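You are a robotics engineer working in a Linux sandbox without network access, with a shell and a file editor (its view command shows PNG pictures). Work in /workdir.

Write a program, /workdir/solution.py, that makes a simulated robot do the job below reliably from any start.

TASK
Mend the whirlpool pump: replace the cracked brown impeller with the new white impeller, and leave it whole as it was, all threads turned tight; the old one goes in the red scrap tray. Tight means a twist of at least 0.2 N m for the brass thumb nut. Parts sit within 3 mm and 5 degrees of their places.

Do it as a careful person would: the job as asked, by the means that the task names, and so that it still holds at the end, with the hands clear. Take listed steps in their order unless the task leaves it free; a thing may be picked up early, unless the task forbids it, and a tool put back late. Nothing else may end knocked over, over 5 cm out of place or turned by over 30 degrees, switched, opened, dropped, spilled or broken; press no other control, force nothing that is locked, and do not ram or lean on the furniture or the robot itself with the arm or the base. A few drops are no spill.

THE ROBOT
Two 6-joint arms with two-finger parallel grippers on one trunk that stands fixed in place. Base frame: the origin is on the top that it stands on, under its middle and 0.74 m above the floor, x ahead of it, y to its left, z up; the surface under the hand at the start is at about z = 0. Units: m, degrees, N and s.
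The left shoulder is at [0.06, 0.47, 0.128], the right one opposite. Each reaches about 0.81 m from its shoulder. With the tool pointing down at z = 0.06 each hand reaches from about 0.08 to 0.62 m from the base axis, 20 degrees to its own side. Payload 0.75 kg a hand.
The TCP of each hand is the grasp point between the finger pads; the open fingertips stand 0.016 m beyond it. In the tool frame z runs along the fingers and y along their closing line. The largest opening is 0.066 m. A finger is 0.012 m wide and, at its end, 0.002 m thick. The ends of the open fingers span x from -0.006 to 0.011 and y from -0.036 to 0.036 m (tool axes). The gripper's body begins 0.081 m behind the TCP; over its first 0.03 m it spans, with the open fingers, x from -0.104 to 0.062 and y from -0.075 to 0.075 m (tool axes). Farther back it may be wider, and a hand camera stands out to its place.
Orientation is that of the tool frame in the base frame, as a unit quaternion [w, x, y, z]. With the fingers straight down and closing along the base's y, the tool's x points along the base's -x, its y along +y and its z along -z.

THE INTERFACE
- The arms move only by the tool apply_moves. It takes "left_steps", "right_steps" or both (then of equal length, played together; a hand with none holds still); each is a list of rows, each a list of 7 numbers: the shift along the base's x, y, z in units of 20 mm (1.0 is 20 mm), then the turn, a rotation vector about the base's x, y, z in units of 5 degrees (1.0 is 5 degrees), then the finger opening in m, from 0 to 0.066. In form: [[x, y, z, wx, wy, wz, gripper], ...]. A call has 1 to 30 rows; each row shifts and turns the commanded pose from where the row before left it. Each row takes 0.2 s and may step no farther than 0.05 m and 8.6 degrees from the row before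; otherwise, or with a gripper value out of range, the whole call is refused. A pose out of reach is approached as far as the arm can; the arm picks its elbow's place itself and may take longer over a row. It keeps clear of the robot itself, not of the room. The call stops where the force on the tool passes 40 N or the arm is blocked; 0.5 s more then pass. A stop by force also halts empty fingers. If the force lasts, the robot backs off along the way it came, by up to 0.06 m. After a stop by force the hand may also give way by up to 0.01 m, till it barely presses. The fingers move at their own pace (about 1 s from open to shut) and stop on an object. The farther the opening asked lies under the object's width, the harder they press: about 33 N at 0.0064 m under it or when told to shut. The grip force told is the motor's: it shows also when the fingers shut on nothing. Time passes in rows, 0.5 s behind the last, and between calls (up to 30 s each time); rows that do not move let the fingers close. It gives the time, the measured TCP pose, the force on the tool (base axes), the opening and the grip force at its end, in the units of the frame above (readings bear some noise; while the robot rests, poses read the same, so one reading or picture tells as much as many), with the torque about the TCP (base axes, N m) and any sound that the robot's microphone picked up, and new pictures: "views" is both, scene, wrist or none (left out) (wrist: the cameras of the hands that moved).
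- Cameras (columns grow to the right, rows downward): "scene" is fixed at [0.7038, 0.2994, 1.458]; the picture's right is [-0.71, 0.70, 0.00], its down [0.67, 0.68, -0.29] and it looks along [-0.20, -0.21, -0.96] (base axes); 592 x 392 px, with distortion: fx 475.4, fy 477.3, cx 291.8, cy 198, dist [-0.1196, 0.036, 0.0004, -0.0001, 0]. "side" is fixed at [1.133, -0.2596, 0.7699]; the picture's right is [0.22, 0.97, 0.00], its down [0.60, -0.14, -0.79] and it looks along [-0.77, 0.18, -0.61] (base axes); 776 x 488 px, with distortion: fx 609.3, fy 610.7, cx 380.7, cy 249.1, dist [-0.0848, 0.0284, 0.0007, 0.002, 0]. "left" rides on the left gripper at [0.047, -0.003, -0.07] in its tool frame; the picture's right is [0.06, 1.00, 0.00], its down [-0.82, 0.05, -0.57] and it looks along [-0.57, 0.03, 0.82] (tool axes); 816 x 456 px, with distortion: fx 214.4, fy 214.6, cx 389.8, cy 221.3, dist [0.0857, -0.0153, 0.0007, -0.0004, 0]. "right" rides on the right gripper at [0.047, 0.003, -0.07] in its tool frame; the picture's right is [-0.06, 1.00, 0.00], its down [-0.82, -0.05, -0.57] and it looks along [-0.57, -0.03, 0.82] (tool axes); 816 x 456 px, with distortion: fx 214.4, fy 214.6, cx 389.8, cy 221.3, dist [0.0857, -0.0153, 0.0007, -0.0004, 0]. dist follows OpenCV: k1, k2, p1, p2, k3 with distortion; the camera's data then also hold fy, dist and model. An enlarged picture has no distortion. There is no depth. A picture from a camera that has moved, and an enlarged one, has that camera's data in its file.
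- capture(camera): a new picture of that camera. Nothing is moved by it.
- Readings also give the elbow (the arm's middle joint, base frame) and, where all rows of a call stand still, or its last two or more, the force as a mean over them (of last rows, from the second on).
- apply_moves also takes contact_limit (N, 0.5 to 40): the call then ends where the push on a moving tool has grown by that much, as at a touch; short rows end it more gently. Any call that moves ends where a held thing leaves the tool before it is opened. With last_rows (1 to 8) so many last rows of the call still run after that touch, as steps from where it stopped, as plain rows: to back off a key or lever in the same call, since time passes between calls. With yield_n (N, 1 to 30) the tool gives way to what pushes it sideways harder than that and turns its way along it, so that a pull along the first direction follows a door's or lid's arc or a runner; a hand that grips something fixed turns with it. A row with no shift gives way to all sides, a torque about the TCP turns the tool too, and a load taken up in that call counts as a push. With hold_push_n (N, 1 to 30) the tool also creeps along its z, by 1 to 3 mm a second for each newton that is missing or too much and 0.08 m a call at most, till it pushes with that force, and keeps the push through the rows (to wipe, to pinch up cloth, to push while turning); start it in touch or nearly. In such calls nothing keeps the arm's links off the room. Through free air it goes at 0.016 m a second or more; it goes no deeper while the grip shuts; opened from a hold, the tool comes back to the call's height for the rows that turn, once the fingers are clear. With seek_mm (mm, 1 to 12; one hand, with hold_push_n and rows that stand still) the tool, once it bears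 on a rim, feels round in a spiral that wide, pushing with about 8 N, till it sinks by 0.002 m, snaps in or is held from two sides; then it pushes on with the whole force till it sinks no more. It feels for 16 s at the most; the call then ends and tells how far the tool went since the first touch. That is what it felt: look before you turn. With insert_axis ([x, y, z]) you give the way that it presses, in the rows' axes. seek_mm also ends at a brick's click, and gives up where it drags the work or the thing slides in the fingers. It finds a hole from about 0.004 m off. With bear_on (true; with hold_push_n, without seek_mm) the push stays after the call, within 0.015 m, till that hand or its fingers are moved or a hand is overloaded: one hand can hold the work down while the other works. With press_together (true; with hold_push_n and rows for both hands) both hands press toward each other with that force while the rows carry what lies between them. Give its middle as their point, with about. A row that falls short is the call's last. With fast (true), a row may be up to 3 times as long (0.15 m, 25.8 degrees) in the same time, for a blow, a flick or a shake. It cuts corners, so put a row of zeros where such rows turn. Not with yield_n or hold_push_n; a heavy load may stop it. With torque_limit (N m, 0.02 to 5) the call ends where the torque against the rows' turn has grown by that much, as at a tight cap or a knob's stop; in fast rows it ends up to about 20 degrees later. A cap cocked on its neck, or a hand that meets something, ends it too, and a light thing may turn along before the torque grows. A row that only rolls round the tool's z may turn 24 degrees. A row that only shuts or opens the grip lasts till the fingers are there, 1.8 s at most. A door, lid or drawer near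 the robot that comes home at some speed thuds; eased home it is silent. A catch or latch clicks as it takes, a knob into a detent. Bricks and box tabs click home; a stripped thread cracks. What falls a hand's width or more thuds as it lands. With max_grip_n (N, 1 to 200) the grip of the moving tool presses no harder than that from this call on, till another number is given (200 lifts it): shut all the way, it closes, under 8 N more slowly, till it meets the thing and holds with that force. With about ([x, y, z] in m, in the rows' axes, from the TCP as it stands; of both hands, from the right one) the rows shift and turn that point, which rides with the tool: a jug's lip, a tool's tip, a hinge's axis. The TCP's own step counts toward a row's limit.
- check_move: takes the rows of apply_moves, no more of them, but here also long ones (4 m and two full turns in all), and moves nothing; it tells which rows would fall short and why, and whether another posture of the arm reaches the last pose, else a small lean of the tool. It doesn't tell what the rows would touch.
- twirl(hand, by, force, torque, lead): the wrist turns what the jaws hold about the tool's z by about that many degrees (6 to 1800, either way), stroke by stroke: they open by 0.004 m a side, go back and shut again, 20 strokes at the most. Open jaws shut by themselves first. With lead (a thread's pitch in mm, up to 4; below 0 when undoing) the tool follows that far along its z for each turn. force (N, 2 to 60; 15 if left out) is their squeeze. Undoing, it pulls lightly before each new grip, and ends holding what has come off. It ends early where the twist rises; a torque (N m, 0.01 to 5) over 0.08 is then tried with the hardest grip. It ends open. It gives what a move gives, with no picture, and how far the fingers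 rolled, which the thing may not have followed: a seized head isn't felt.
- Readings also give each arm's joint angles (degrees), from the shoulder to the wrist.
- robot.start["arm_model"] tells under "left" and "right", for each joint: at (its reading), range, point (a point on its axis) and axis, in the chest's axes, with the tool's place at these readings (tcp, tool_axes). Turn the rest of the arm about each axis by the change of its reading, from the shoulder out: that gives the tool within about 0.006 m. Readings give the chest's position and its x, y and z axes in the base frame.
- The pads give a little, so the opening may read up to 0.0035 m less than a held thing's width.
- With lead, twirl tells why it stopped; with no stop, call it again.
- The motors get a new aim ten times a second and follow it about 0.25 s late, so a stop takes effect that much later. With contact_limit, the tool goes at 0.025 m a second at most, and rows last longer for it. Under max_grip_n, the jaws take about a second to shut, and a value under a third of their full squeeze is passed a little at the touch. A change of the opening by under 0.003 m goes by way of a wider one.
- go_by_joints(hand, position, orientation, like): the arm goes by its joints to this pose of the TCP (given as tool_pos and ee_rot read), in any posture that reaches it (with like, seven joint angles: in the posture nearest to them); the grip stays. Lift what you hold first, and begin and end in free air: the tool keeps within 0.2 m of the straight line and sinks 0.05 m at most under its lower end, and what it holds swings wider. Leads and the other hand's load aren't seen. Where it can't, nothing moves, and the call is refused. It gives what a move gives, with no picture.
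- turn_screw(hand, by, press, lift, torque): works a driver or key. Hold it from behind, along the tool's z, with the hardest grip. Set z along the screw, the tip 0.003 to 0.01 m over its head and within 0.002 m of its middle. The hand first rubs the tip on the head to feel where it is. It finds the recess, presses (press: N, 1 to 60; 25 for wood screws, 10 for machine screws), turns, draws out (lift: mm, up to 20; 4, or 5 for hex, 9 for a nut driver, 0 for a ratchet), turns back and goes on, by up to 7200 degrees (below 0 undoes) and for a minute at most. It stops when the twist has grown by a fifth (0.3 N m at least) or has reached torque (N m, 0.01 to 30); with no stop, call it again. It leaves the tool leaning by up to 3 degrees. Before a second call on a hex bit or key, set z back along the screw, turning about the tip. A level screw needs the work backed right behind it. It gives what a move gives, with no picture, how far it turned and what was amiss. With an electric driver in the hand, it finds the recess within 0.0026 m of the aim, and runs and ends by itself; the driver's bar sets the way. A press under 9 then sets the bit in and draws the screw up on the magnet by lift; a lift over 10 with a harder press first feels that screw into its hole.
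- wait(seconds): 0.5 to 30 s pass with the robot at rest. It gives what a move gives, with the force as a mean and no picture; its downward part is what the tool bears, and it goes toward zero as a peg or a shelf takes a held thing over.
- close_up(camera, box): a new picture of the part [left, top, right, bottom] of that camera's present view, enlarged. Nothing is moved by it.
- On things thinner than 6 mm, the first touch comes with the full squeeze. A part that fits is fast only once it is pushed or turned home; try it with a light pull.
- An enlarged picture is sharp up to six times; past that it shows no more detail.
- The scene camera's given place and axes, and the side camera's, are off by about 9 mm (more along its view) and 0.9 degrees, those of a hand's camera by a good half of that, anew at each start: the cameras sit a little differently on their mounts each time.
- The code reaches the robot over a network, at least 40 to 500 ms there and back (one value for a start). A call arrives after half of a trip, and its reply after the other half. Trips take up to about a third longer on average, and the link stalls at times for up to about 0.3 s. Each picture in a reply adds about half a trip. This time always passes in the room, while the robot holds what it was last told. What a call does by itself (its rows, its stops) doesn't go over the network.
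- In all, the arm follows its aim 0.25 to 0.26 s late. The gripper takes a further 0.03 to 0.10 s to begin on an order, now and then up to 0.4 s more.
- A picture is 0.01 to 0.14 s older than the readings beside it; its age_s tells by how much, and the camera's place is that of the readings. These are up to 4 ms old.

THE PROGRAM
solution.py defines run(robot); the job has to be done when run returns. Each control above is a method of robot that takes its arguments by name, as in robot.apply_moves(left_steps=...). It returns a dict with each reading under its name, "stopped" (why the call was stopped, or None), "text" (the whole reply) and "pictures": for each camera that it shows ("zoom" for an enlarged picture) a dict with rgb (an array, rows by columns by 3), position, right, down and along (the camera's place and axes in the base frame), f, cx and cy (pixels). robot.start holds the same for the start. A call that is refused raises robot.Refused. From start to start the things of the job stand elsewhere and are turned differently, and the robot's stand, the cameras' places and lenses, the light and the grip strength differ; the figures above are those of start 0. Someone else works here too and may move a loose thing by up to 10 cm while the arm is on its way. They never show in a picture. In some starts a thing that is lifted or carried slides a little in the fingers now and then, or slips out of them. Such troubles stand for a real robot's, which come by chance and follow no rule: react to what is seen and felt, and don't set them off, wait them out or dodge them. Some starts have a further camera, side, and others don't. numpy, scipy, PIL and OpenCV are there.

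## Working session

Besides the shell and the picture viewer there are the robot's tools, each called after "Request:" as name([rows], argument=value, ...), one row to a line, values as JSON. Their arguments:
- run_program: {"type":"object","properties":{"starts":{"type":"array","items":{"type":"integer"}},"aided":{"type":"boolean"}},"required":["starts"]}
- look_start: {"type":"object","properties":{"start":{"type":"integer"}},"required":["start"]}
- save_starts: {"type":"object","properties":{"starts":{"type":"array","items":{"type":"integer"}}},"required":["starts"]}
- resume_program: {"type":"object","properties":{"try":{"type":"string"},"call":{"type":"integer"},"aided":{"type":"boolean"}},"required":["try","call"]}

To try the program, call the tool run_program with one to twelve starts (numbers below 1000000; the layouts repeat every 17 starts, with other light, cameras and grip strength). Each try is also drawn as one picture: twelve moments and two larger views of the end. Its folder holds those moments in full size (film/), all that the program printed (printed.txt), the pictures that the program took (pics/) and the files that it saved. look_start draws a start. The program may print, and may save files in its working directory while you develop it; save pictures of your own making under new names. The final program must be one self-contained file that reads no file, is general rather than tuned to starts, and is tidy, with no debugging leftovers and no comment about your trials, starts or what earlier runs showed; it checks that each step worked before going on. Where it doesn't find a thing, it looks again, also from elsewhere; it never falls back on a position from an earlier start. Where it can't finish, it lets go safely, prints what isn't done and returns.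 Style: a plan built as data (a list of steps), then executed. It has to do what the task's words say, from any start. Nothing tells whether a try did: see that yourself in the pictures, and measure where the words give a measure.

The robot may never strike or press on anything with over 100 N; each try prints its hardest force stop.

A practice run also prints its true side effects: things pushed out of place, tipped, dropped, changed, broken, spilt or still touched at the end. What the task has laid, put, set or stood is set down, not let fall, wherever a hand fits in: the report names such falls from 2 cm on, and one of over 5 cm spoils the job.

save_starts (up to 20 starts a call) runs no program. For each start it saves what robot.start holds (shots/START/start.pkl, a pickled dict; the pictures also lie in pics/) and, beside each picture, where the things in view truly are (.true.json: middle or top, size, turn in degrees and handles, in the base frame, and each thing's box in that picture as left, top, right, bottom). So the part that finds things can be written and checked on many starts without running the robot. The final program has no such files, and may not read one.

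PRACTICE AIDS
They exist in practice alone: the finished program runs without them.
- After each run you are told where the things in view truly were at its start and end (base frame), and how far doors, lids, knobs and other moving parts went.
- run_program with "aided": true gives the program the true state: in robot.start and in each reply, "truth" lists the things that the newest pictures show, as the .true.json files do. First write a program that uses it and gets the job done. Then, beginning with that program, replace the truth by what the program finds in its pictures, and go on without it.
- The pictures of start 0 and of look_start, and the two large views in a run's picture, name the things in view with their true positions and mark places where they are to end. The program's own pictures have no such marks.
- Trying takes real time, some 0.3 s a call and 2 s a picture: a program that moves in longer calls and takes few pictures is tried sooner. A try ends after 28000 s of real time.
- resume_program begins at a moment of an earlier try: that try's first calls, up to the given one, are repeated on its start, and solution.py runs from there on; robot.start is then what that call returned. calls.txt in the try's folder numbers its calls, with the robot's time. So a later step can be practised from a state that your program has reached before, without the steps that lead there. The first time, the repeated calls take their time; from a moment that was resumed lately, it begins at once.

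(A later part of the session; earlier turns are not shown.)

```bash
cd /workdir; cat src/c_shapes.py src/d_arm.py
```

```text
# ---------------------------------------------------------------- the things of the job (lengths in mm)

NUTS = ("the first nut", "the second nut", "the third nut")
OLD, NEW, LID = "the brown impeller", "the white impeller", "the cover"

DECK = 135 * MM
NUT_TIGHT, NUT_LOOSE, STUD_TIP, SHAFT_TIP = 6 * MM, 12 * MM, 21 * MM, 26 * MM
STUDS = [upright(78 * MM * heading(angle), angle) for angle in (90, -20, 200)]

FLANGE = [Lathe([(93.5, -8.8, "o+"), (93.5, 0, "o+")], facets=24)]
COVER = [
    Lathe([(60, 0, "e-"), (60, 6, "o-"), (52.9, 6, "x"), (52.9, 24.7, "o"), (49.4, 29, "o"), (24.9, 29, "x"),
           (24.9, 64, "o"), (20, 64, "e+")], facets=32),
    Lathe([(13.5, 54, "x"), (13.5, 91.7, "o"), (9, 91.7, "e+")], pose([0, 0, 15.7 * MM], turn([90, 0, 0]))),
    *[Lathe([(13, 0, "o"), (13, 6, "o")], stud, arc=115) for stud in STUDS],
]
RIM = [
    *FLANGE,
    Lathe([(55.3, 0.5, "e-"), (51.45, 0.5, "e+")]),
]
STUD = [Lathe([(3, 0, "e-"), (3, 19.9, "o-"), (1.9, 21, "o-")])]
NUT = [Lathe([(7.35, 0, "e"), (7.35, 24.5, "x"), (13.05, 24.5, "o"), (13.05, 38, "o"), (3.1, 38, "e+")])]
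VANE = [Ridge((*start, 12.9), (*end, 12.9), 6, sign) for start, end, sign in (
    ((14.2, -0.2), (24.6, 10.1), -1), ((24.9, 10.6), (29.9, 24.6), -1),
    ((12.4, 1.6), (22.8, 11.9), 1), ((22.5, 11.4), (27.5, 25.4), 1))]
IMPELLER = [
    Lathe([(40, 0.8, "o"), (40, 2.6, "o"), (12, 2.6, "x"), (12, 30.1, "o"), (10.1, 32, "e")], facets=32),
    *[edge for angle in range(0, 360, 60) for edge in moved(VANE, upright((0, 0, 0), angle))],
]

NUT_BULK = np.array([(0, 0, 13, 38)]) * MM
IMPELLER_BULK = np.array([(0, 0, 40, 11), (0, 0, 12, 32)]) * MM
COVER_BULK = np.array([*[(*stud[:2, 3] / MM, 13, 5) for stud in STUDS], (0, -62, 14, 29), (0, -79, 14, 29),
                       (0, 0, 60, 5), (0, 0, 53, 27), (0, 0, 25, 64)]) * MM

BOARD = pose([0, -29 * MM, 132 * MM], turn([63, 0, 0]))
PUMP_COLOURS = [(circle(68, 0), "dark", True), (circle(86, 0), "dark", True), (circle(112, 0), "dark", False),
                (circle(36, 29), "pale", True)]
IMPELLER_COLOURS = [(np.vstack([circle(34, 5), circle(18, 15, 8)]), "pale", True), (circle(52, 0), "pale", False)]
NUT_COLOURS = [(circle(5, 13, 8), "brass", True), (circle(36, 13), "brass", False)]
TRAY_COLOURS = [(rectangle(71, 61, 28), "red", True), (rectangle(92, 82, 22), "red", False),
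                (np.vstack([rectangle(42, 34, 4, 4), circle(20, 4, 8)]), "plain red", True)]
LEAFLET_COLOURS = [(carry(BOARD, rectangle(x * MM, y * MM, 0, 8)) / MM, "paper", inside)
                   for x, y, inside in ((198, 136, True), (150, 90, True), (225, 164, False), (250, 190, False))]


def finger_edges(opening):
    """The edges of both fingertips as the hand camera sees them, in the tool's frame."""
    edges, y = [], opening / 2 / MM + 0.2
    for side in (-1, 1):
        near, far, back = (7.5, side * y, 16), (-2.3, side * y, 16), (7.5, side * (y + 1.5), 16)
        for start, end, count in ((far, near, 16), ((-12.4, side * (y + 2.6), -14), far, 24),
                                  (near, back, 2), (back, (13.7, side * (y + 14), -14), 24)):
            edges.append(Ridge(start, end, count, -side))
    return edges


def finger_outline(opening, side):
    corners = np.array([[-2.3, 0, 16], [7.5, 0, 16], [7.5, 2, 16], [17, 18, -25], [30, 40, -50], [0, 60, -60],
                        [-19, 3, -50]]) * MM + [0, opening / 2, 0]
    corners *= [1, side, 1]
    return polygon(corners, 7)


@dataclass(eq=False)
class Part:
    """A loose part of the pump, with its frame at the middle of its underside. Lengths are in metres."""

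    name: str
    shape: list
    bulk: np.ndarray            # upright drums that hold it: x, y, radius and top
    pinch: float                # the height at which it is gripped
    period: int                 # the turn after which it looks the same, 0 for a round thing
    seat: np.ndarray            # its place in the pump's frame
    on_pump: np.ndarray = None  # where it is in that frame, as long as it is on the pump
    at: np.ndarray = None
    lost: bool = False
    endwise: bool = False       # whether it lies on its side and is to be gripped by its ends
    thread: float = 0.0         # the degrees that a nut is still to be undone

    @property
    def radius(self):
        return np.max(lengths(self.bulk[:, :2]) + self.bulk[:, 2])

    @property
    def height(self):
        return self.bulk[-1, 3]

    @property
    def width(self):
        return self.height if self.endwise else 2 * self.bulk[-1, 2]

    @property
    def opening(self):
        return min(self.width + (0.012 if self.endwise else 0.02), 0.066)

    @property
    def rise(self):
        """How far the hand goes up to be well clear of it."""
        return self.height - self.pinch + 0.04

    @property
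    def middle(self):
        """The point at which it is gripped. A thing that isn't upright is taken higher, for the fingertips' sake."""
        if self.endwise:
            return carry(self.at, UP * self.height / 2) + UP * 6 * MM
        return carry(self.at, UP * self.pinch) + UP * MM * np.interp(tilt_of(self.at), (45, 75, 180), (0, 1.5, 5))

    def drums(self):
        """Upright drums that hold it as it stands or lies: x, y, radius and top."""
        if tilt_of(self.at) > 45:
            x, y, z = carry(self.at, UP * self.height / 2)
            return [(x, y, np.hypot(self.radius, self.height / 2), z + self.radius)]
        tops = carry(self.at, self.bulk[:, [0, 1, 3]])
        return list(np.column_stack([tops[:, :2], self.bulk[:, 2], tops[:, 2]]))

    def resting(self, tilt):
        """Its pose when it is tilted about its y axis and touches a level surface, with its centre over the origin."""
        radii, heights = (self.shape[0].points - [0, self.height / 2]).T
        lift = np.max(radii * abs(np.sin(np.radians(tilt))) - heights * np.cos(np.radians(tilt)))
        return pose(UP * lift, turn([0, tilt, 0])) @ pose(-UP * self.height / 2)

    def rests(self):
        """The poses in which it may come to rest over the origin of a level surface, or lean on something there."""
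        tilts = [(0, 1), (22, 8)] + [(55, 12), (80, 18), (180, 1)] * (self.shape is NUT)
        return [upright((0, 0, 0), yaw) @ self.resting(tilt) @ upright((0, 0, 0), spin - yaw)
                for tilt, count in tilts for yaw in np.arange(count) * 360 / count
                for spin in range(0, self.period or 1, 30 if tilt else 12)]

    def grasp(self, tool):
        """Its pose in the frame of a tool that grips it. The pads turn a round part square to themselves."""
        grasp = inverse(tool) @ self.at
        if self.period:
            return grasp
        axis, pivot = grasp[:3, 2], carry(inverse(tool), self.middle)
        grasp = pose(pivot, turn_onto(axis, unit(axis * ((0, 1, 0) if self.endwise else (1, 0, 1))))) @ pose(-pivot) @ grasp
        return grasp @ upright((0, 0, 0), bearing(-grasp[2]) if self.endwise else bearing(grasp[1]) - 90)

    def slack(self, shift, tilt):
        return [shift, shift, shift, tilt, tilt, tilt if self.period else 0.01]


def pump_parts():
    """The parts by name, as they are at the start."""
    nuts = [Part(name, NUT, NUT_BULK, 0.030, 0, shifted(stud, UP * NUT_TIGHT), thread=2400)
            for name, stud in zip(NUTS, STUDS)]
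    old, new = (Part(name, IMPELLER, IMPELLER_BULK, 0.027, 60, pose(UP * 4 * MM)) for name in (OLD, NEW))
    cover = Part(LID, COVER, COVER_BULK, 0.044, 360, pose())
    for part in (*nuts, old, cover):
        part.on_pump = part.seat
    return {part.name: part for part in (*nuts, old, new, cover)}


# ---------------------------------------------------------------- the arms

OPEN, SHUT, STROKE_GAP = 0.066, 0.0, 0.038
PADS = 7 * MM
RUN_UP = (0.5, -2.2, -2.4, 1.2, 1.6, 1.2)


class Trouble(Exception):
    """A step did not come out as it should."""


def grip_pose(point, yaw, lean=0.0):
    """The tool with its pads at a point: fingers down and leaning forward about their closing line, front to yaw."""
    ahead, lean = heading(yaw), np.radians(lean)[..., None]
    left, along = np.cross(UP, ahead), np.sin(lean) * ahead - np.cos(lean) * UP
    columns = np.stack(np.broadcast_arrays(np.cross(left, along), left, along, point - PADS * along), -1)
    return np.concatenate([columns, np.broadcast_to([0, 0, 0, 1], columns.shape[:-2] + (1, 4))], -2)


def grip_of(tool):
    """Point, yaw and lean of a tool pose: the reverse of grip_pose."""
    along, yaw = tool[..., :3, 2], bearing(tool[..., :3, 1]) - 90
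    return tool[..., :3, 3] + PADS * along, yaw, np.degrees(np.arctan2(np.sum(along * heading(yaw), -1), -along[..., 2]))


def rolled(tool, rolls):
    """A tool pose rolled about the fingers by these angles, counterclockwise as seen from the wrist."""
    return tool @ np.array([upright((0, 0, 0), -roll) for roll in rolls])


def between(start, end, length=0.03):
    """Evenly spaced poses on the straight way from start (left out) to end, a row apart."""
    shift, spin = end[:3, 3] - start[:3, 3], turn_vector(end @ inverse(start))
    rolls = norm(shift) < 1e-9 and norm(np.cross(spin, start[:3, 2])) < 1e-6
    count = int(max(1, np.ceil(norm(shift) / length), np.ceil(norm(spin) / (23.5 if rolls else 8.4))))
    return [pose(start[:3, 3] + shift * k / count, turn(spin * k / count) @ start[:3, :3])
            for k in range(1, count + 1)]


def close_up(robot, camera, lens, point, radius):
    """An enlarged picture round a point that is given in the camera's frame."""
    half = np.clip(lens.focal[0] * radius / max(point[2], 0.02), lens.size[1] / 12, lens.size[1] / 2)
    half = half * lens.size / lens.size[1]
    middle = np.clip(lens.project(point), half, lens.size - half)
    box = [int(round(edge)) for edge in (*(middle - half), *(middle + half))]
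    return View(robot.close_up(camera=camera, box=box)["pictures"]["zoom"])


class Arm:
    """One arm with its gripper and its hand camera.

    Poses are given as the tool truly stands. The motors' readings are off from that by a small turn, the twist,
    which is measured from the pump, since that stands upright. An aim is a pose as the motors are told it.
    """

    def __init__(self, robot, side):
        self.robot, self.side = robot, side
        start, model = robot.start, robot.start["arm_model"][side]
        chest = pose(start["chest position"], np.array(start["chest axes"]).T)
        _, self.shoulder, _, elbow, _, wrist, _, tcp = carry(chest, [*model["point"], model["tcp"]])
        self.upper, self.fore, self.palm = norm(elbow - self.shoulder), norm(wrist - elbow), norm(tcp - wrist)
        self.stretch = 0.977 * (self.upper + self.fore)
        self.parking = grip_pose([self.shoulder[0] + 0.24, self.shoulder[1], 0.325], 0.0, 15.0)
        self.twist, self.lag = np.eye(3), np.zeros(6)
        self.load, self.grasp, self.calibrated, self.levelled = None, None, False, False
        self.note(start)
        self.aim, self.opening = self.read, OPEN
        self.lens = View(start["pictures"][side])
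        self.mount = inverse(self.read) @ self.lens.pose

    def note(self, reply):
        w, x, y, z = reply[self.side + "_ee_rot"]
        self.read = pose(reply[self.side + "_tool_pos"], Rotation.from_quat([x, y, z, w]).as_matrix())
        self.width, self.joints = reply[self.side + "_width"], reply[self.side + "_joint angles"]
        self.push = reply[self.side + "_force"][2]
        self.torque = -np.dot(reply[self.side + "_wrist_torque"], self.read[:3, 2])
        self.reply = reply

    # ---- where the arm is and what it can reach

    def waist(self, at):
        return turn(UP * bearing(at[:3, 3] - self.shoulder))

    def as_true(self, at):
        return pose(at[:3, 3], self.waist(at) @ self.twist @ self.waist(at).T @ at[:3, :3])

    def as_read(self, at):
        return pose(at[:3, 3], self.waist(at) @ self.twist.T @ self.waist(at).T @ at[:3, :3])

    @property
    def tool(self):
        return self.as_true(self.read)

    @property
    def camera(self):
        return self.tool @ self.mount

    def level(self, at):
        """Corrects the twist by a thing, seen at this pose, that truly stands upright; gives its pose anew."""
        in_tool = inverse(self.tool) @ at
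        axis = self.waist(self.read).T @ (self.read @ in_tool)[:3, 2]
        self.twist, self.levelled = turn_onto(axis, UP), True
        return self.tool @ in_tool

    def skeleton(self, tools):
        """Elbow, wrist and the six joint axes for a stack of tool poses."""
        wrist = tools[..., :3, 3] - self.palm * tools[..., :3, 2]
        span = wrist - self.shoulder
        length = lengths(span)[..., None]
        side = unit(np.cross(UP, span))
        ahead = np.minimum((self.upper ** 2 - self.fore ** 2 + length ** 2) / (2 * length), self.upper)
        elbow = self.shoulder + (ahead * span + np.sqrt(self.upper ** 2 - ahead ** 2) * np.cross(span, side)) / length
        fore = unit(wrist - elbow)
        return elbow, wrist, (UP, side, side, fore, unit(np.cross(fore, tools[..., :3, 2])), tools[..., :3, 2])

    def strain(self, tools):
        """How awkward tool poses are for the arm; infinite where a joint would come near its end."""
        _, wrist, (_, side, _, fore, bend, along) = self.skeleton(tools)
        spare = self.stretch - lengths(wrist - self.shoulder)
        pitch, swivel = angle_between(fore, along), angle_between(bend, side)
        roll = angle_between(bend, tools[..., :3, 1])
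        fine = ((spare > -1e-6) & (lengths((wrist - self.shoulder)[..., :2]) > 0.15)
                & (pitch > 14) & (pitch < 120) & (swivel < 100) & (roll < 166))
        return np.where(fine, 40 * excess(0.04 - spare) + (swivel / 50) ** 2 + (roll / 80) ** 2, np.inf)

    def in_reach(self, tools):
        """The poses, drawn in toward the shoulder as far as the arm's length asks."""
        span = tools[..., :3, 3] - self.palm * tools[..., :3, 2] - self.shoulder
        widest = np.sqrt(excess(self.stretch ** 2 - span[..., 2] ** 2))
        return shifted(tools, -excess(lengths(span[..., :2]) - widest)[..., None] * heading(bearing(span)))

    # ---- moving

    def send(self, moves):
        """Plays aims and finger openings in their order, and keeps track of what the hand holds."""
        rows, last, opening = [], self.aim, self.opening
        for move in moves:
            if np.isscalar(move):
                opening, move = move, last
            for aim in between(last, self.in_reach(move)):
                step = offset(aim, last) / [0.02, 0.02, 0.02, 5, 5, 5]
                rows.append((aim, [*step.tolist(), float(opening)]))
                last = aim
        for first in range(0, len(rows), 30):
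            aims, steps = zip(*rows[first:first + 30])
            self.note(self.robot.apply_moves(**{self.side + "_steps": list(steps)}))
            stopped = self.reply["stopped"] or ""
            self.aim, self.opening = self.read if stopped else aims[-1], steps[-1][-1]
            if self.load:
                part = self.load
                part.at = self.tool @ self.grasp
                if self.width < 0.5 * part.width or "left the tool" in stopped:
                    self.load, part.lost = None, True
                    raise Trouble(f"{part.name} slipped out of the fingers")
            if stopped:
                raise Trouble(f"the {self.side} arm was {stopped}")

    def follow(self, poses):
        self.send([self.as_read(at) for at in poses])

    def rise(self, height):
        self.send(between(self.aim, shifted(self.aim, UP * height), 0.01))

    def press(self, depth, force, step=2.5 * MM):
        """Goes on down by up to depth, till the tool bears on something with this force; tells whether it does."""
        free = self.push
        for _ in range(int(np.ceil(depth / step))):
            self.rise(-step)
            if self.push - free > force or "snap" in self.reply["text"]:
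                return True
        return False

    def pull(self, height, force):
        """Draws the tool up by height, unless it is held back with this force; tells whether it got there."""
        start = self.read[2, 3]
        for _ in range(9):
            self.rise(6 * MM)
            if -self.push > force or self.read[2, 3] - start > height:
                break
        return -self.push <= force

    def leading(self, target):
        """The aim that brings the tool to a target if it lags as it does when it is lowered."""
        return displaced(self.as_read(target), self.lag)

    def note_lag(self, weight=1.0):
        self.lag += weight * (offset(self.aim, self.read) - self.lag)

    def run_up(self, aim):
        """The moves that end at an aim with each joint eased in from the same side as always.

        Friction holds each joint anywhere within a band, so the tool's place depends on where it comes from. The
        sides are those from which the joints come when the tool is lowered.
        """
        elbow, wrist, axes = self.skeleton(aim)
        points, moves = (self.shoulder, self.shoulder, elbow, wrist, wrist, wrist), []
        for share in (1, 1, 0.6, 0.33, 0.16, 0.06, 0):
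            back = np.eye(4)
            for point, axis, angle in zip(points, axes, RUN_UP):
                back = back @ pose(point, turn(axis * angle * share)) @ pose(-point)
            moves.append(back @ aim)
        return moves

    def settle(self, target, tolerance=MM, tries=2):
        """Brings the tool exactly to a pose close by: the lag of one run is taken up in the next."""
        for _ in range(tries):
            self.send(self.run_up(self.leading(target)))
            miss = self.read[:3, 3] - target[:3, 3]
            self.note_lag(1.0 if norm(miss) > 2.5 * MM else 0.6)
            if norm(miss[:2]) < tolerance and abs(miss[2]) < 3 * MM:
                return

    # ---- seeing

    def look(self, point=None, radius=0.03):
        """A picture of the hand camera with the fingers masked; with a point, also an enlarged one round that."""
        self.lens = View(self.robot.capture(camera=self.side)["pictures"][self.side])
        views = [self.lens]
        if point is not None:
            views.append(close_up(self.robot, self.side, self.lens, carry(inverse(self.camera), point), radius))
        for view in views:
            for side in (-1, 1):
                view.hide(carry(inverse(self.mount), finger_outline(self.width, side)))
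        return views

    def mask(self, views, shape, at):
        """Masks a thing at this pose in the pictures."""
        for body in moved(shape, inverse(self.camera) @ at):
            for radius, low, high in body.drums:
                for view in views:
                    view.hide(carry(body.place, np.vstack([circle(radius, low), circle(radius, high)])))

    def fit(self, views, shape, guess, slack):
        """The pose of a shape close to a guess, and the share of its edges that were found."""
        at, share, count = fit_shape(views, shape, inverse(self.camera) @ guess, np.array(slack, float))
        return self.camera @ at, share * min(1.0, count / 30)

    def find(self, views, shape, guesses, span, slack, keep=4):
        """Like fit, for a shape that lies within span of one of the guesses."""
        base = inverse(self.camera)
        at = find_shape(views, shape, base @ np.array(guesses), base, span, np.array(slack, float), 3, keep)
        return self.fit(views, shape, self.camera @ at, slack)

    def calibrate(self):
        """Measures from the fingertips where the hand camera truly sits."""
        self.lens = View(self.robot.capture(camera=self.side)["pictures"][self.side])
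        edges, told = finger_edges(self.width), inverse(self.mount)
        slack = np.array([8, 8, 8, 0.3, 0.3, 0.3])
        guesses = [told @ pose([0, 0, z * MM]) for z in range(-16, 17, 2)]
        at = find_shape([self.lens], edges, guesses, told, 0.016, slack, blur=2, keep=5)
        zoom = close_up(self.robot, self.side, self.lens, carry(at, [0, 0, 0.004]), 0.024)
        at, share, _ = fit_shape([self.lens, zoom], edges, pose(at[:3, 3], told[:3, :3]), slack, (4, 3, 2, 1.5, 1, 1))
        if share > 0.6:
            self.mount, self.calibrated = inverse(at), True
        return share
```

```bash
cd /workdir; cat src/e_room.py
```

```text
# ---------------------------------------------------------------- room for the arms

HAND_BALLS = np.array([(0, -55, -96, 22), (0, -20, -96, 22), (0, 20, -96, 22), (0, 55, -96, 22), (-76, 0, -108, 32),
                       (-40, 0, -104, 25), (40, 0, -90, 22), (0, 0, -135, 38), (0, 0, -170, 35)]) * MM
FINGER_BALLS = np.array([(2, 1, 12, 4), (1, 5, -8, 9), (0, 8, -35, 16), (0, 10, -62, 20)]) * MM
SPINS = np.arange(-165.0, 166, 15)
LEANS, TILTED_LEANS = np.array([0.0, 10, 20, 30, 40, 45, 50]), np.arange(-50.0, 56, 5)
LEAFLET_TOP = 0.265
WOBBLE, DETOUR = 12, 12


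def outside(first, second):
    """The distance from a corner, given the distances from its two faces."""
    return np.hypot(excess(first), excess(second)) + np.minimum(np.maximum(first, second), 0)


class Room:
    """What stands on the table, and the choice of grips, places and routes that keep clear of it."""

    def __init__(self, arms, parts):
        self.arms, self.parts = arms, parts
        self.pump = self.leaflet = self.tray = self.table = self.free = None
        self.floor = LEAFLET_TOP

    def place_pump(self, at):
        self.pump = at
        for part in self.parts:
            if part.on_pump is not None:
                part.at = at @ part.on_pump

    def place_part(self, part, at):
        """Notes where a part was seen. One on the pump tells where that is, and a nut how high it is screwed."""
        if part.on_pump is None:
            part.at = at
            return
        shift = carry(at, UP * part.pinch) - part.middle
        if part.shape is NUT:
            height = np.clip(part.on_pump[2, 3] + shift[2], NUT_TIGHT, NUT_LOOSE + MM)
            shift[2] -= height - part.on_pump[2, 3]
            part.on_pump = shifted(part.seat, UP * (height - NUT_TIGHT))
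        self.place_pump(shifted(self.pump, shift))

    def map_table(self, view, camera):
        """Notes for points all over the table how much bare wood lies round each."""
        points = grid(np.array([0.15, 0, 0]), 0.75, 0.01)
        wood, _ = view.read_off(view.tints["wood"], carry(inverse(camera), points))
        wood = cv2.morphologyEx(wood.astype(np.uint8), cv2.MORPH_CLOSE, np.ones((2, 2), np.uint8))
        self.table = points[::3, ::3].reshape(-1, 3)
        self.free = 0.01 * cv2.distanceTransform(wood, cv2.DIST_L2, 5)[::3, ::3].ravel()

    def within_reach(self, spot):
        """Whether a spot is on the table, and a hand can look down on it."""
        top = cv2.convexHull(self.table[self.free > 0.025, :2].astype(np.float32))
        reach = min(norm((spot - arm.shoulder)[:2]) for arm in self.arms)
        return 0.17 < reach < 0.72 and cv2.pointPolygonTest(top, tuple(map(float, spot[:2])), True) > -0.02

    def drums(self, *skipped):
        """The obstacles as upright drums: x, y, radius and top. The robot's mast and feet come first."""
        drums = [(0, 0, 0.034, 2.0), (0, 0, 0.05, 0.13), *[(*arm.shoulder[:2], 0.11, 0.12) for arm in self.arms]]
        if self.pump is not None:
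            x, y, deck = self.pump[:3, 3]
            drums += [(x, y, 0.093, deck - 3 * MM)]
            drums += [(x, y, 0.022, 0.015) for x, y, _ in carry(self.pump, rectangle(0.07, 0.07, 0, 4))]
            drums += [(*(self.pump @ stud)[:2, 3], 3 * MM, deck + STUD_TIP) for stud in STUDS]
        if self.tray is not None:
            drums += [(x, y, 0.008, 0.03) for x, y, _ in carry(self.tray, rectangle(0.074, 0.064, 0, 4))]
        for part in self.parts:
            if part.at is not None and not part.lost and part not in skipped:
                drums += part.drums()
        return np.array(drums)

    def clearance(self, arm, tools, opening, part=None, laden=False):
        """How far the arm keeps from all but the part, at each of these poses; if laden, with its load."""
        finger = FINGER_BALLS + [0, opening / 2, 0, 0]
        balls = [HAND_BALLS, finger, finger * [1, -1, 1, 1]]
        if laden:
            rim = carry(arm.grasp, circle(arm.load.radius - 0.01, 0.01, 8))
            balls.append(np.column_stack([rim, np.full(8, 0.01)]))
        balls = np.vstack(balls)
        hand = tools[..., None, :3, 3] + balls[:, :3] @ np.swapaxes(tools[..., :3, :3], -1, -2)
        elbow, wrist, _ = arm.skeleton(tools)
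        links = [wrist + (elbow - wrist) * k for k in np.linspace(0, 1, 11)]
        links += [elbow + (arm.shoulder - elbow) * k for k in (0.1, 0.2, 0.3, 0.4)]
        centres = np.concatenate([hand, np.stack(links, -2)], -2)
        drums = self.drums(part, arm.load)
        gaps = outside(lengths(centres[..., None, :2] - drums[:, :2]) - drums[:, 2], centres[..., 2:] - drums[:, 3])
        gaps = gaps.min(-1)
        if self.leaflet is not None:
            x, y, z = np.moveaxis(carry(inverse(self.leaflet), centres), -1, 0)
            front, back = -0.89 * (y + 0.0965) + 0.455 * z, 0.977 * (y - 0.0965) + 0.212 * z
            across = np.where(z > LEAFLET_TOP, np.hypot(y - 0.039, z - LEAFLET_TOP), np.maximum(front, back))
            gaps = np.minimum(gaps, outside(np.abs(x) - 0.21, across) - 0.01)
        gaps = gaps - np.concatenate([balls[:, 3], np.full(len(links), 0.028)])
        return np.minimum(gaps.min(-1), (hand[..., 2] - balls[:, 3] + 0.005 * (balls[:, 2] > 0)).min(-1) - self.floor)

    def costs(self, arm, tools, opening, rise=0.0, part=None, extra=0.0):
        """What it costs to work at these poses and rise from them; infinite where that can't be done."""
        ends = np.stack([tools, shifted(tools, UP * rise)])
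        costs = extra + arm.strain(ends).max(0) + tilt_of(-tools) / 10
        order = np.argsort(costs)
        judged, costs[order[300:]] = order[:300], np.inf
        gaps = self.clearance(arm, ends[:, judged], opening, part).min(0)
        costs[judged] += np.where(gaps > 0, np.interp(gaps, (0, 0.007, 0.025), (22, 1.8, 0)), np.inf)
        return costs

    def spots(self, part, tilts=(0,)):
        """The poses with these tilts at which a part can be laid on the free table, and what speaks against each.

        To stand up a part that is laid tilted, a hand needs more room round it and the middle of its reach.
        """
        drums = self.drums(part)
        taken = (lengths(self.table[:, None, :2] - drums[:, :2]) - drums[:, 2]).min(1)
        spare = np.minimum(self.free, taken) - part.radius
        extra = 5 * lengths((self.table - self.pump[:3, 3])[:, :2]) + 40 * excess(0.08 - spare)
        if any(tilts):
            reach = np.min([lengths((self.table - arm.shoulder)[:, :2]) for arm in self.arms], 0)
            extra += 10 + tilts[0] / 6 + 60 * excess(0.15 - spare) + 40 * excess(np.abs(reach - 0.37) - 0.06)
        chosen = np.flatnonzero(spare > 0.025)
        chosen = chosen[np.argsort(extra[chosen])[:400 // len(tilts)]]
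        turned = [upright((0, 0, 0), yaw) @ part.resting(tilt) for yaw in range(0, 360, 30) for tilt in tilts]
        goals = shifted(np.tile(turned, (len(chosen), 1, 1, 1)), self.table[chosen, None])
        return goals.reshape(-1, 4, 4), np.repeat(extra[chosen], len(turned))

    def ways_aside(self, part):
        """The sets of goals at which a part may be laid aside.

        A nut that can't be stood up at once is laid on its side, left to tip over onto that, or put on its head.
        """
        ways = ((0,), (84, -84), (115, -115), (180,))[part.endwise:4 if part.shape is NUT else 1]
        return [self.spots(part, tilts) for tilts in ways]

    def seats(self, part):
        """The poses in which a part sits in its place on the pump, and what speaks against each."""
        goals = [self.pump @ part.seat @ upright((0, 0, 0), yaw) for yaw in range(0, 360, part.period or 15)]
        return np.array(goals), np.zeros(len(goals))

    def in_tray(self):
        """The poses in which an impeller lies about in the middle of the red tray, and what speaks against each."""
        spots = grid(UP * 4 * MM, 0.012, 0.012).reshape(-1, 3)
        goals = [self.tray @ upright(spot, yaw) for spot in spots for yaw in range(0, 360, 20)]
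        return np.array(goals), np.repeat(150 * lengths(spots[:, :2]), 18)

    def best_goal(self, arm, part, grasp, goals):
        """The cost and the pose of the goal that an arm serves best with a part in this grasp.

        On the pump, the hand camera has to see enough of it: it must not look back, and better not outward.
        """
        poses, extra = goals
        if not len(poses):
            return np.inf, None
        tools = poses @ inverse(grasp)
        if poses[0, 2, 3] > DECK / 2:
            _, yaws, leans = grip_of(tools)
            outward = np.sum(heading(yaws) * (poses - self.pump)[:, :3, 3], 1) / norm(STUDS[0][:3, 3])
            extra = np.where(leans < -12, np.inf, extra + 3 * excess(outward) ** 2)
        costs = self.costs(arm, tools, part.opening, part.rise, part, extra)
        return costs.min(), poses[costs.argmin()]

    def best_grip(self, part, goals, at_work):
        """The cost, the arm and its tool's facing with which a part is best taken up to reach one of the goals.

        Where that can't be done well at once, it is taken up to be laid aside. A facing is the tool's pose for a grip
        at the origin.
        """
        options, axis, tilted = [], part.at[:3, 2], tilt_of(part.at) > 15
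        middle = part.middle + UP * excess(0.012 - part.middle[2])
        for arm in self.arms:
            yaws = np.append(bearing(middle - arm.shoulder) + SPINS, bearing(axis) + np.arange(0, 360 * tilted, 90))
            facings = grip_pose(np.zeros(3), yaws[:, None], TILTED_LEANS if tilted else LEANS).reshape(-1, 4, 4)
            askew = np.abs(facings[:, :3, 1] @ axis) * tilted
            askew = np.sqrt(excess(1 - askew ** 2)) if part.endwise else askew
            extra = np.where(askew < 0.72, 15 * askew + 120 * askew ** 2, np.inf) + 0.7 * (arm is not at_work)
            costs = self.costs(arm, shifted(facings, middle), part.opening, part.rise, part, extra)
            options += [(cost, arm, facing) for cost, facing in zip(costs, facings) if np.isfinite(cost)]
        best = np.inf, None, None
        for detour, way in [(0, goals), *[(DETOUR, way) for way in self.ways_aside(part)]]:
            for cost, arm, facing in sorted(options, key=lambda option: option[0]):
                if cost + detour + way[1].min(initial=np.inf) < best[0]:
                    cost += detour + self.best_goal(arm, part, part.grasp(shifted(facing, part.middle)), way)[0]
                    best = min(best, (cost, arm, facing), key=lambda option: option[0])
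        return best

    def stance(self, nut):
        """The arm, its tool's facing and the range of rolls from that with which a nut is turned in the least time.

        Where the hand has to lean to reach the nut, it wobbles as it rolls, and that limits the range.
        """
        options, point, rolls = [], carry(self.pump @ nut.seat, UP * (nut.pinch + 3 * MM)), np.arange(-160.0, 161, 5)
        for arm, lean in product(self.arms, np.arange(0, 31, 2.5)):
            facing = grip_pose(np.zeros(3), bearing(point - arm.shoulder), lean)
            tools = shifted(rolled(facing, rolls), point)
            wobble = np.abs(angle_between(tools[:, :3, 1], UP) - 90)
            costs = self.costs(arm, tools, STROKE_GAP, 0.03, nut, np.where(wobble < WOBBLE, lean / 2, np.inf))
            for count in range(7, len(rolls) + 1):
                means = np.lib.stride_tricks.sliding_window_view(costs, count).mean(1)
                first = means.argmin()
                seconds = 2400 * 4.0 / (5 * count - 5) + 7 * means[first]
                options.append((seconds, arm, facing, rolls[first], rolls[first + count - 1]))
        cost, *stance = min(options, key=lambda option: option[0])
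        if not np.isfinite(cost):
            raise Trouble(f"no arm has room to turn {nut.name}")
        return stance

    def vantage(self, arms, point, places, at_work=None):
        """The best arm and pose among those that bring a point to one of these places in the tool's frame."""
        options = []
        for arm in arms:
            tools = grip_pose(np.zeros(3), (bearing(point - arm.shoulder) + SPINS)[:, None], LEANS).reshape(-1, 4, 4)
            tools[:, :3, 3] = point
            tools = np.concatenate([tools @ pose(-np.array(place)) for place in places])
            costs = self.costs(arm, tools, OPEN)
            options.append((costs.min() + 4 * (arm is not at_work), arm, tools[costs.argmin()]))
        cost, arm, tool = min(options, key=lambda option: option[0])
        if not np.isfinite(cost):
            raise Trouble("no arm has room to look there")
        return arm, tool

    def route(self, arm, goal):
        """Poses that lead from the arm's aim to a goal: up, round the shoulder, and down again."""
        def polar(tool):
            point, yaw, lean = grip_of(tool)
            span = point - arm.shoulder
            return np.array([norm(span[:2]), bearing(span), point[2], wrap(yaw - bearing(span)), lean])

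        def poses(states):
            radius, waist, height, spin, lean = np.moveaxis(states, -1, 0)
            points = arm.shoulder * [1, 1, 0] + radius[..., None] * heading(waist) + height[..., None] * UP
            return arm.in_reach(grip_pose(points, waist + spin, lean))

        def via(end, radius, height, spin, lean):
            return [min(end[0], radius), end[1], max(end[2], height), end[3] * spin, max(end[4], lean)]

        start, end = polar(arm.as_true(arm.aim)), polar(goal)
        corners = np.array([[start, via(start, *choice), via(end, *choice), end] for choice in product(
            (1.0, 0.42, 0.34, 0.26), np.arange(0.15, 0.44, 0.035), (1, 0), (-90, 15, 35))])
        legs = np.diff(corners, axis=1)
        rows = np.max([np.hypot(np.hypot(legs[..., 0], legs[..., 2]), np.radians(legs[..., 1]) * corners[:, 1:, 0]) / 0.028,
                       np.hypot(np.abs(legs[..., 1] + legs[..., 3]), legs[..., 4]) / 8], 0)
        tools = poses(corners[:, :3, None] + legs[:, :, None] * np.linspace(0, 1, 13)[:, None])
        gaps = self.clearance(arm, shifted(tools, -0.012 * UP), arm.opening, laden=arm.load is not None)
        ends = min(gaps[0, 0, 0], gaps[0, -1, -1], 0.0)
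        blocked = (gaps < ends - 0.004) | (np.isinf(arm.strain(tools)) & np.isfinite(arm.strain(tools[0, 0, 0])))
        costs = np.sum((rows + 1) * (1 + 8 * np.mean(excess(1 - gaps / 0.04) ** 2, 2) + 1000 * blocked.mean(2)), 1)
        best = costs.argmin()
        if blocked[best].sum() > 2:
            raise Trouble(f"the {arm.side} arm finds no free way")
        route = []
        for corner, leg, count in zip(corners[best], legs[best], np.ceil(rows[best]).astype(int)):
            if count:
                route += list(poses(corner + leg * np.minimum(np.arange(1, count + 2) / count, 1)[:, None]))
        return route[:-1] + [goal]
```

```bash
cd /workdir; cat src/f_eyes.py
```

```text
# ---------------------------------------------------------------- finding and measuring

OVERHEAD = (0.005, 0, 0.17)
ASLANT = [(0.02, -0.13, 0.18), (0.02, 0.13, 0.18)]


class Bench:
    """The robot at its table: it brings the arms where they are needed and keeps track of where things are."""

    def __init__(self, robot):
        self.robot, self.parts = robot, pump_parts()
        self.arms = [Arm(robot, side) for side in ("left", "right")]
        self.room = Room(self.arms, list(self.parts.values()))
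        self.arm, self.pump_measured, self.scene = None, False, None

    @property
    def laden(self):
        """The arm that holds a part, if any does."""
        return next((arm for arm in self.arms if arm.load), None)

    def go(self, arm, goal):
        """Brings an arm to a pose through free air, after the other one has made way."""
        if arm is not self.arm:
            self.park()
            self.arm = arm
        arm.follow(self.room.route(arm, goal))
        if norm((arm.read - arm.aim)[:3, 3]) > 0.03:
            arm.aim = arm.read

    def park(self):
        if self.arm:
            self.go(self.arm, self.arm.parking)
            self.arm = None

    def withdraw(self):
        for arm in sorted(self.arms, key=lambda arm: arm is not self.arm):
            if norm((arm.aim - arm.parking)[:3, 3]) > 0.02:
                self.go(arm, arm.parking)
        self.arm = None

    def prepare(self, arm):
        """Calibrates an arm's camera over bare wood before that arm first handles something."""
        points = self.room.table[np.argsort(-self.room.free)]
        points = points[np.abs(lengths(points - arm.shoulder) - 0.44) < 0.14]
        for point in points[:30:10]:
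            if not arm.calibrated:
                arm.opening = 0.045
                self.go(*self.room.vantage([arm], point, [(-0.04, 0, 0.117)]))
                arm.calibrate()
        if not arm.calibrated:
            raise Trouble(f"the {arm.side} camera doesn't show its fingertips clearly")

    def survey(self):
        """Finds everything in the scene camera's picture, which the pump sets right once a hand has measured it."""
        self.withdraw()
        room, new = self.room, self.parts[NEW]
        view = View(self.robot.capture(camera="scene")["pictures"]["scene"])
        camera, middle = view.pose, np.array([0.25, 0, 0])
        _, pump = search_pattern(view, camera, self.pump_colours(), middle + UP * DECK, 0.6, 0.015, [0])
        if not self.pump_measured:
            room.place_pump(pump)
        elif norm((room.pump - pump)[:2, 3]) < 0.07:
            camera, room.floor = shifted(camera, (room.pump - pump)[:3, 3] * [1, 1, 0]), 0.0
        else:
            self.pump_measured = False
            raise Trouble("the scene camera shows the pump elsewhere than the hand camera did")
        room.map_table(view, camera)
        _, room.leaflet = search_pattern(view, camera, LEAFLET_COLOURS, middle, 0.6, 0.025, np.arange(0, 360, 12))
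        _, room.tray = search_pattern(view, camera, TRAY_COLOURS, middle, 0.6, 0.02, np.arange(0, 180, 20))
        if all(part.on_pump is not None for part in self.parts.values() if part is not new):
            score, new.at = search_pattern(view, camera, IMPELLER_COLOURS, middle, 0.6, 0.01, [0])
            new.lost, self.scene = score < 0.88, (view, camera)

    def pump_colours(self):
        return PUMP_COLOURS if self.parts[LID].on_pump is not None else PUMP_COLOURS[:-1]

    def pump_shape(self):
        """The pump with what is on it just now."""
        closed = self.parts[LID].on_pump is not None
        shape = list(FLANGE if closed else RIM)
        for part in self.parts.values():
            if part.on_pump is not None and not (closed and part.shape is IMPELLER):
                shape += moved(part.shape, part.on_pump)
        return shape + [body for stud in STUDS for body in moved(STUD, stud)]

    def overlook(self):
        """Finds the pump and its turn from high above."""
        room = self.room
        arm, tool = room.vantage(self.arms, room.pump[:3, 3], [(0, 0, 0.2)])
        self.go(arm, tool)
        views, shape = arm.look(), self.pump_shape()
        _, at = search_pattern(views[0], arm.camera, self.pump_colours(), room.pump[:3, 3], 0.15, 0.015, [0])
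        guesses = [shifted(at, (at - arm.camera)[:3, 3] * k) for k in (-0.06, -0.03, 0, 0.03, 0.06)]
        at, _ = arm.find(views, [body for body in shape if norm(body.middle[:2]) < MM], guesses, 0.02, (12, 12, 12, 4, 4, 4))
        views = arm.look(at[:3, 3], 0.11)[::-1]
        guesses = [at @ upright((0, 0, 0), yaw) for yaw in range(0, 360, 5)]
        at, _ = arm.find(views, [body for body in shape if norm(body.middle[:2]) > MM], guesses, 0.004, (3, 3, 3, 2, 2, 4))
        at, share = arm.fit(views, shape, at, (6, 6, 6, 3, 3, 3))
        if share < 0.5:
            raise Trouble("the pump can't be made out")
        room.place_pump(arm.level(at))
        self.pump_measured = True

    def see_load(self, arm, views):
        """Measures how the held part sits in the fingers, where it may have slid or swung, and masks it."""
        part = arm.load
        at, share = arm.fit(views, part.shape, arm.tool @ arm.grasp, part.slack(3, 3))
        if share < 0.62:
            guesses = [arm.tool @ pose([0, 0, PADS + slide * MM], turn([0, swing, skew])) @ pose(-PADS * UP) @ arm.grasp
                       for swing in range(-30, 31, 10) for slide in (-4, 0, 4, 8) for skew in (-15, 0, 15)]
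            pictures = [view.yellowness() for view in views if part.shape is NUT] + views
            at, share = max((at, share), arm.find(pictures, part.shape, guesses, 0.008, part.slack(3, 5), 6),
                            key=lambda found: found[1])
        if share > 0.4:
            arm.grasp = inverse(arm.tool) @ at
        arm.mask(views, part.shape, arm.tool @ arm.grasp)

    def see_pump(self, arm, part=None, span=0.0):
        """Measures the pump anew from close by. Gives the pose in its frame of a part that is held or on it."""
        room = self.room
        views = arm.look(part.at[:3, 3] + UP * 0.01 if part and part.shape is NUT and not span else None)
        if arm.load:
            self.see_load(arm, views)
        if arm.load and arm.load.name == LID:
            return self.glimpse_pump(arm, views)
        if span:
            guesses = [room.pump @ upright(UP * z * MM, yaw) for z in (-12, -4, 4, 12) for yaw in (-5, 0, 5)]
            at, share = arm.find(views, self.pump_shape(), guesses, span, (8, 8, 8, 3, 3, 3))
        else:
            at, share = arm.fit(views, self.pump_shape(), room.pump, (4, 4, 2, 1.5, 1.5, 1.5))
        if share < 0.5:
            if span:
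                self.pump_measured = False
                raise Trouble("the pump is not where it was")
            return self.see_pump(arm, part, 0.03)
        seen = arm.load and inverse(at) @ arm.tool @ arm.grasp
        if part and part is not arm.load:
            guesses = [shifted(at @ part.on_pump, UP * z * MM) for z in range(-6, 7, 2)]
            seen, share = arm.find(views, part.shape, guesses, 0.002, part.slack(3, 2))
            seen = inverse(at) @ seen
        room.place_pump(arm.level(at))
        if arm.load:
            arm.load.at = arm.tool @ arm.grasp
        if share < 0.5:
            part.on_pump, part.lost = None, True
            raise Trouble(f"{part.name} is not in its place on the pump")
        if part and part.on_pump is not None and part.shape is NUT:
            room.place_part(part, shifted(part.at, UP * (seen - part.on_pump)[2, 3]))
        return seen

    def glimpse_pump(self, arm, views):
        """Like see_pump with the cover in the hand, which hides all but some of the flange, at best."""
        at, share = arm.fit(views, FLANGE, self.room.pump, (2.5, 2.5, 2, 0.2, 0.2, 0.2))
        if share > 0.35:
            self.room.place_pump(at)
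        arm.load.at = arm.tool @ arm.grasp
        return inverse(self.room.pump) @ arm.load.at

    def views_of(self, arm, part, point=None, radius=0.0):
        """The hand camera's pictures with the other parts masked; for a fallen nut, their yellowness as well."""
        views = arm.look(point, radius)
        for other in self.parts.values():
            if other is not part and other.at is not None and not other.lost:
                if other.shape is NUT or other.on_pump is None:
                    arm.mask(views, other.shape, other.at)
        fallen = part.shape is NUT and point is not None and (part.lost or tilt_of(part.at) > 15)
        return [view.yellowness() for view in views if fallen] + views

    def see_part(self, arm, part, span=0.0):
        """Measures a part anew where it should be."""
        views = self.views_of(arm, part, part.middle if part.shape is NUT else None, 0.03 + span)
        if span:
            yaws = range(-30, 30, 10) if part.period == 60 else (-6, 0, 6) if part.period else (0,)
            heights, slack = ((-12, -4, 4, 12), (8, 6)) if span > 0.015 else ((-5, 0, 5), (6, 3))
            guesses = [shifted(part.at, UP * z * MM) @ upright((0, 0, 0), yaw) for z in heights for yaw in yaws]
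            at, share = arm.find(views, part.shape, guesses, span, part.slack(*slack), 6)
        else:
            at, share = arm.fit(views, part.shape, part.at, part.slack(3, 2))
        if share > 0.57:
            self.room.place_part(part, at)
        elif not span:
            self.see_part(arm, part, 0.02)
        elif part.on_pump is not None:
            self.see_pump(arm, part, 0.03)
        else:
            part.lost = True
            raise Trouble(f"{part.name} is not where it should be")

    def see_tray(self, spot):
        """Looks for the red tray round a spot, past the brown impeller; tells whether it is there."""
        old, room = self.parts[OLD], self.room
        arm, tool = room.vantage(self.arms, spot, ASLANT if self.laden else [OVERHEAD], self.arm)
        self.go(arm, tool)
        views = arm.look()
        if arm.load:
            self.see_load(arm, views)
        else:
            arm.mask(views, old.shape, old.at)
        score, at = search_pattern(views[0], arm.camera, TRAY_COLOURS, spot, 0.12, 0.015, np.arange(0, 180, 15))
        if score > 0.8:
            room.tray = at
        return score > 0.8

    # ---- looking for what is lost

    def round_about(self, spot, pitch):
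        """Spots within reach all round one, the nearest first."""
        spots = filter(self.room.within_reach, grid(spot, 0.5, pitch).reshape(-1, 3))
        return sorted(spots, key=lambda other: norm(other - spot))[:12]

    def find_tray(self):
        """Measures the red tray where it was; failing that, where the scene camera now shows it, and all round."""
        if not self.see_tray(self.room.tray[:3, 3]):
            self.survey()
            if not any(map(self.see_tray, self.round_about(self.room.tray[:3, 3], 0.2))):
                raise Trouble("the red tray is nowhere to be seen")

    def changes(self):
        """The places on the table at which the scene camera shows something new that no known part explains."""
        self.withdraw()
        before, camera = self.scene
        now = View(self.robot.capture(camera="scene")["pictures"]["scene"])
        now.hidden = cv2.dilate(before.tints["dark"].astype(np.uint8), np.ones((9, 9), np.uint8))
        for part in self.parts.values():
            if part.at is not None and not part.lost:
                now.hide(carry(inverse(camera) @ part.at, circle(part.radius + 0.01, part.height / 2)))
        points = carry(camera, now.rays(now.changed_spots(before)))
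        eye = camera[:3, 3]
        return eye + (points - eye) * (eye[2] / (eye[2] - points[:, 2:]))

    def hiding_places(self, last):
        """Where to look for a thing: where it last was, where the scene has changed, and then all round."""
        yield last
        yield from sorted(self.changes()[:5], key=lambda spot: norm(spot - last))
        yield from self.round_about(last, 0.13)

    def inspect(self, part, spot):
        """Looks from above for a part in any pose round a spot, on the pump or the table; tells whether it is there."""
        room = self.room
        levels = (room.pump[2, 3], 0.0) if norm((spot - room.pump[:3, 3])[:2]) < 0.11 else (0.0,)
        arm, tool = room.vantage(self.arms, spot + UP * levels[0], [OVERHEAD], self.arm)
        self.prepare(arm)
        arm.opening = OPEN
        self.go(arm, tool)
        for level in levels:
            at = self.pick_out(arm, part, spot + UP * level)
            if at is not None:
                part.at, part.lost = at, False
                seen = inverse(room.pump @ part.seat) @ at
                if part.shape is NUT and norm(seen[:2, 3]) < 0.007 and abs(seen[2, 3]) < 0.014 and tilt_of(seen) < 8:
                    part.on_pump = shifted(part.seat, UP * (NUT_LOOSE - NUT_TIGHT))
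                    room.place_pump(room.pump)
                return True
        return False

    def pick_out(self, arm, part, spot):
        """The pose in which the hand camera shows a part round a spot of the table or the pump's deck, or None."""
        views, span, heights = self.views_of(arm, part), 0.075, (-6, 8, 24) if spot[2] else (0,)
        if part.shape is NUT:
            score, at = search_pattern(views[0], arm.camera, NUT_COLOURS, spot, 0.13, 0.006, [0])
            if score < 0.75:
                return None
            spot, span = at[:3, 3], 0.02
            views = self.views_of(arm, part, spot + UP * 0.013, 0.04)
        guesses = [shifted(rest, spot + UP * z * MM) for rest in part.rests() for z in heights]
        at, share = arm.find(views, part.shape, guesses, span, part.slack(10, 12), 16)
        inside = carry(inverse(arm.camera) @ at, circle(0.6 * part.radius, part.height / 3))
        pale, seen = views[-1].read_off(views[-1].tints["pale"], inside)
        right_colour = (pale.sum() > 0.3 * seen.sum()) == (part.name in (NEW, LID))
        borne = not spot[2] or norm((carry(at, UP * part.height / 2) - self.room.pump[:3, 3])[:2]) < 0.1
        return at if share > 0.57 and seen.mean() > 0.6 and right_colour and borne else None

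    def locate(self, part):
        """Finds a part that is not where it should be."""
        part.lost, part.on_pump, part.endwise = True, None, False
        spots = self.hiding_places(carry(part.at, UP * part.height / 2) * [1, 1, 0])
        if not any(self.inspect(part, spot) for spot in spots if self.room.within_reach(spot)):
            raise Trouble(f"{part.name} is nowhere to be seen")
```

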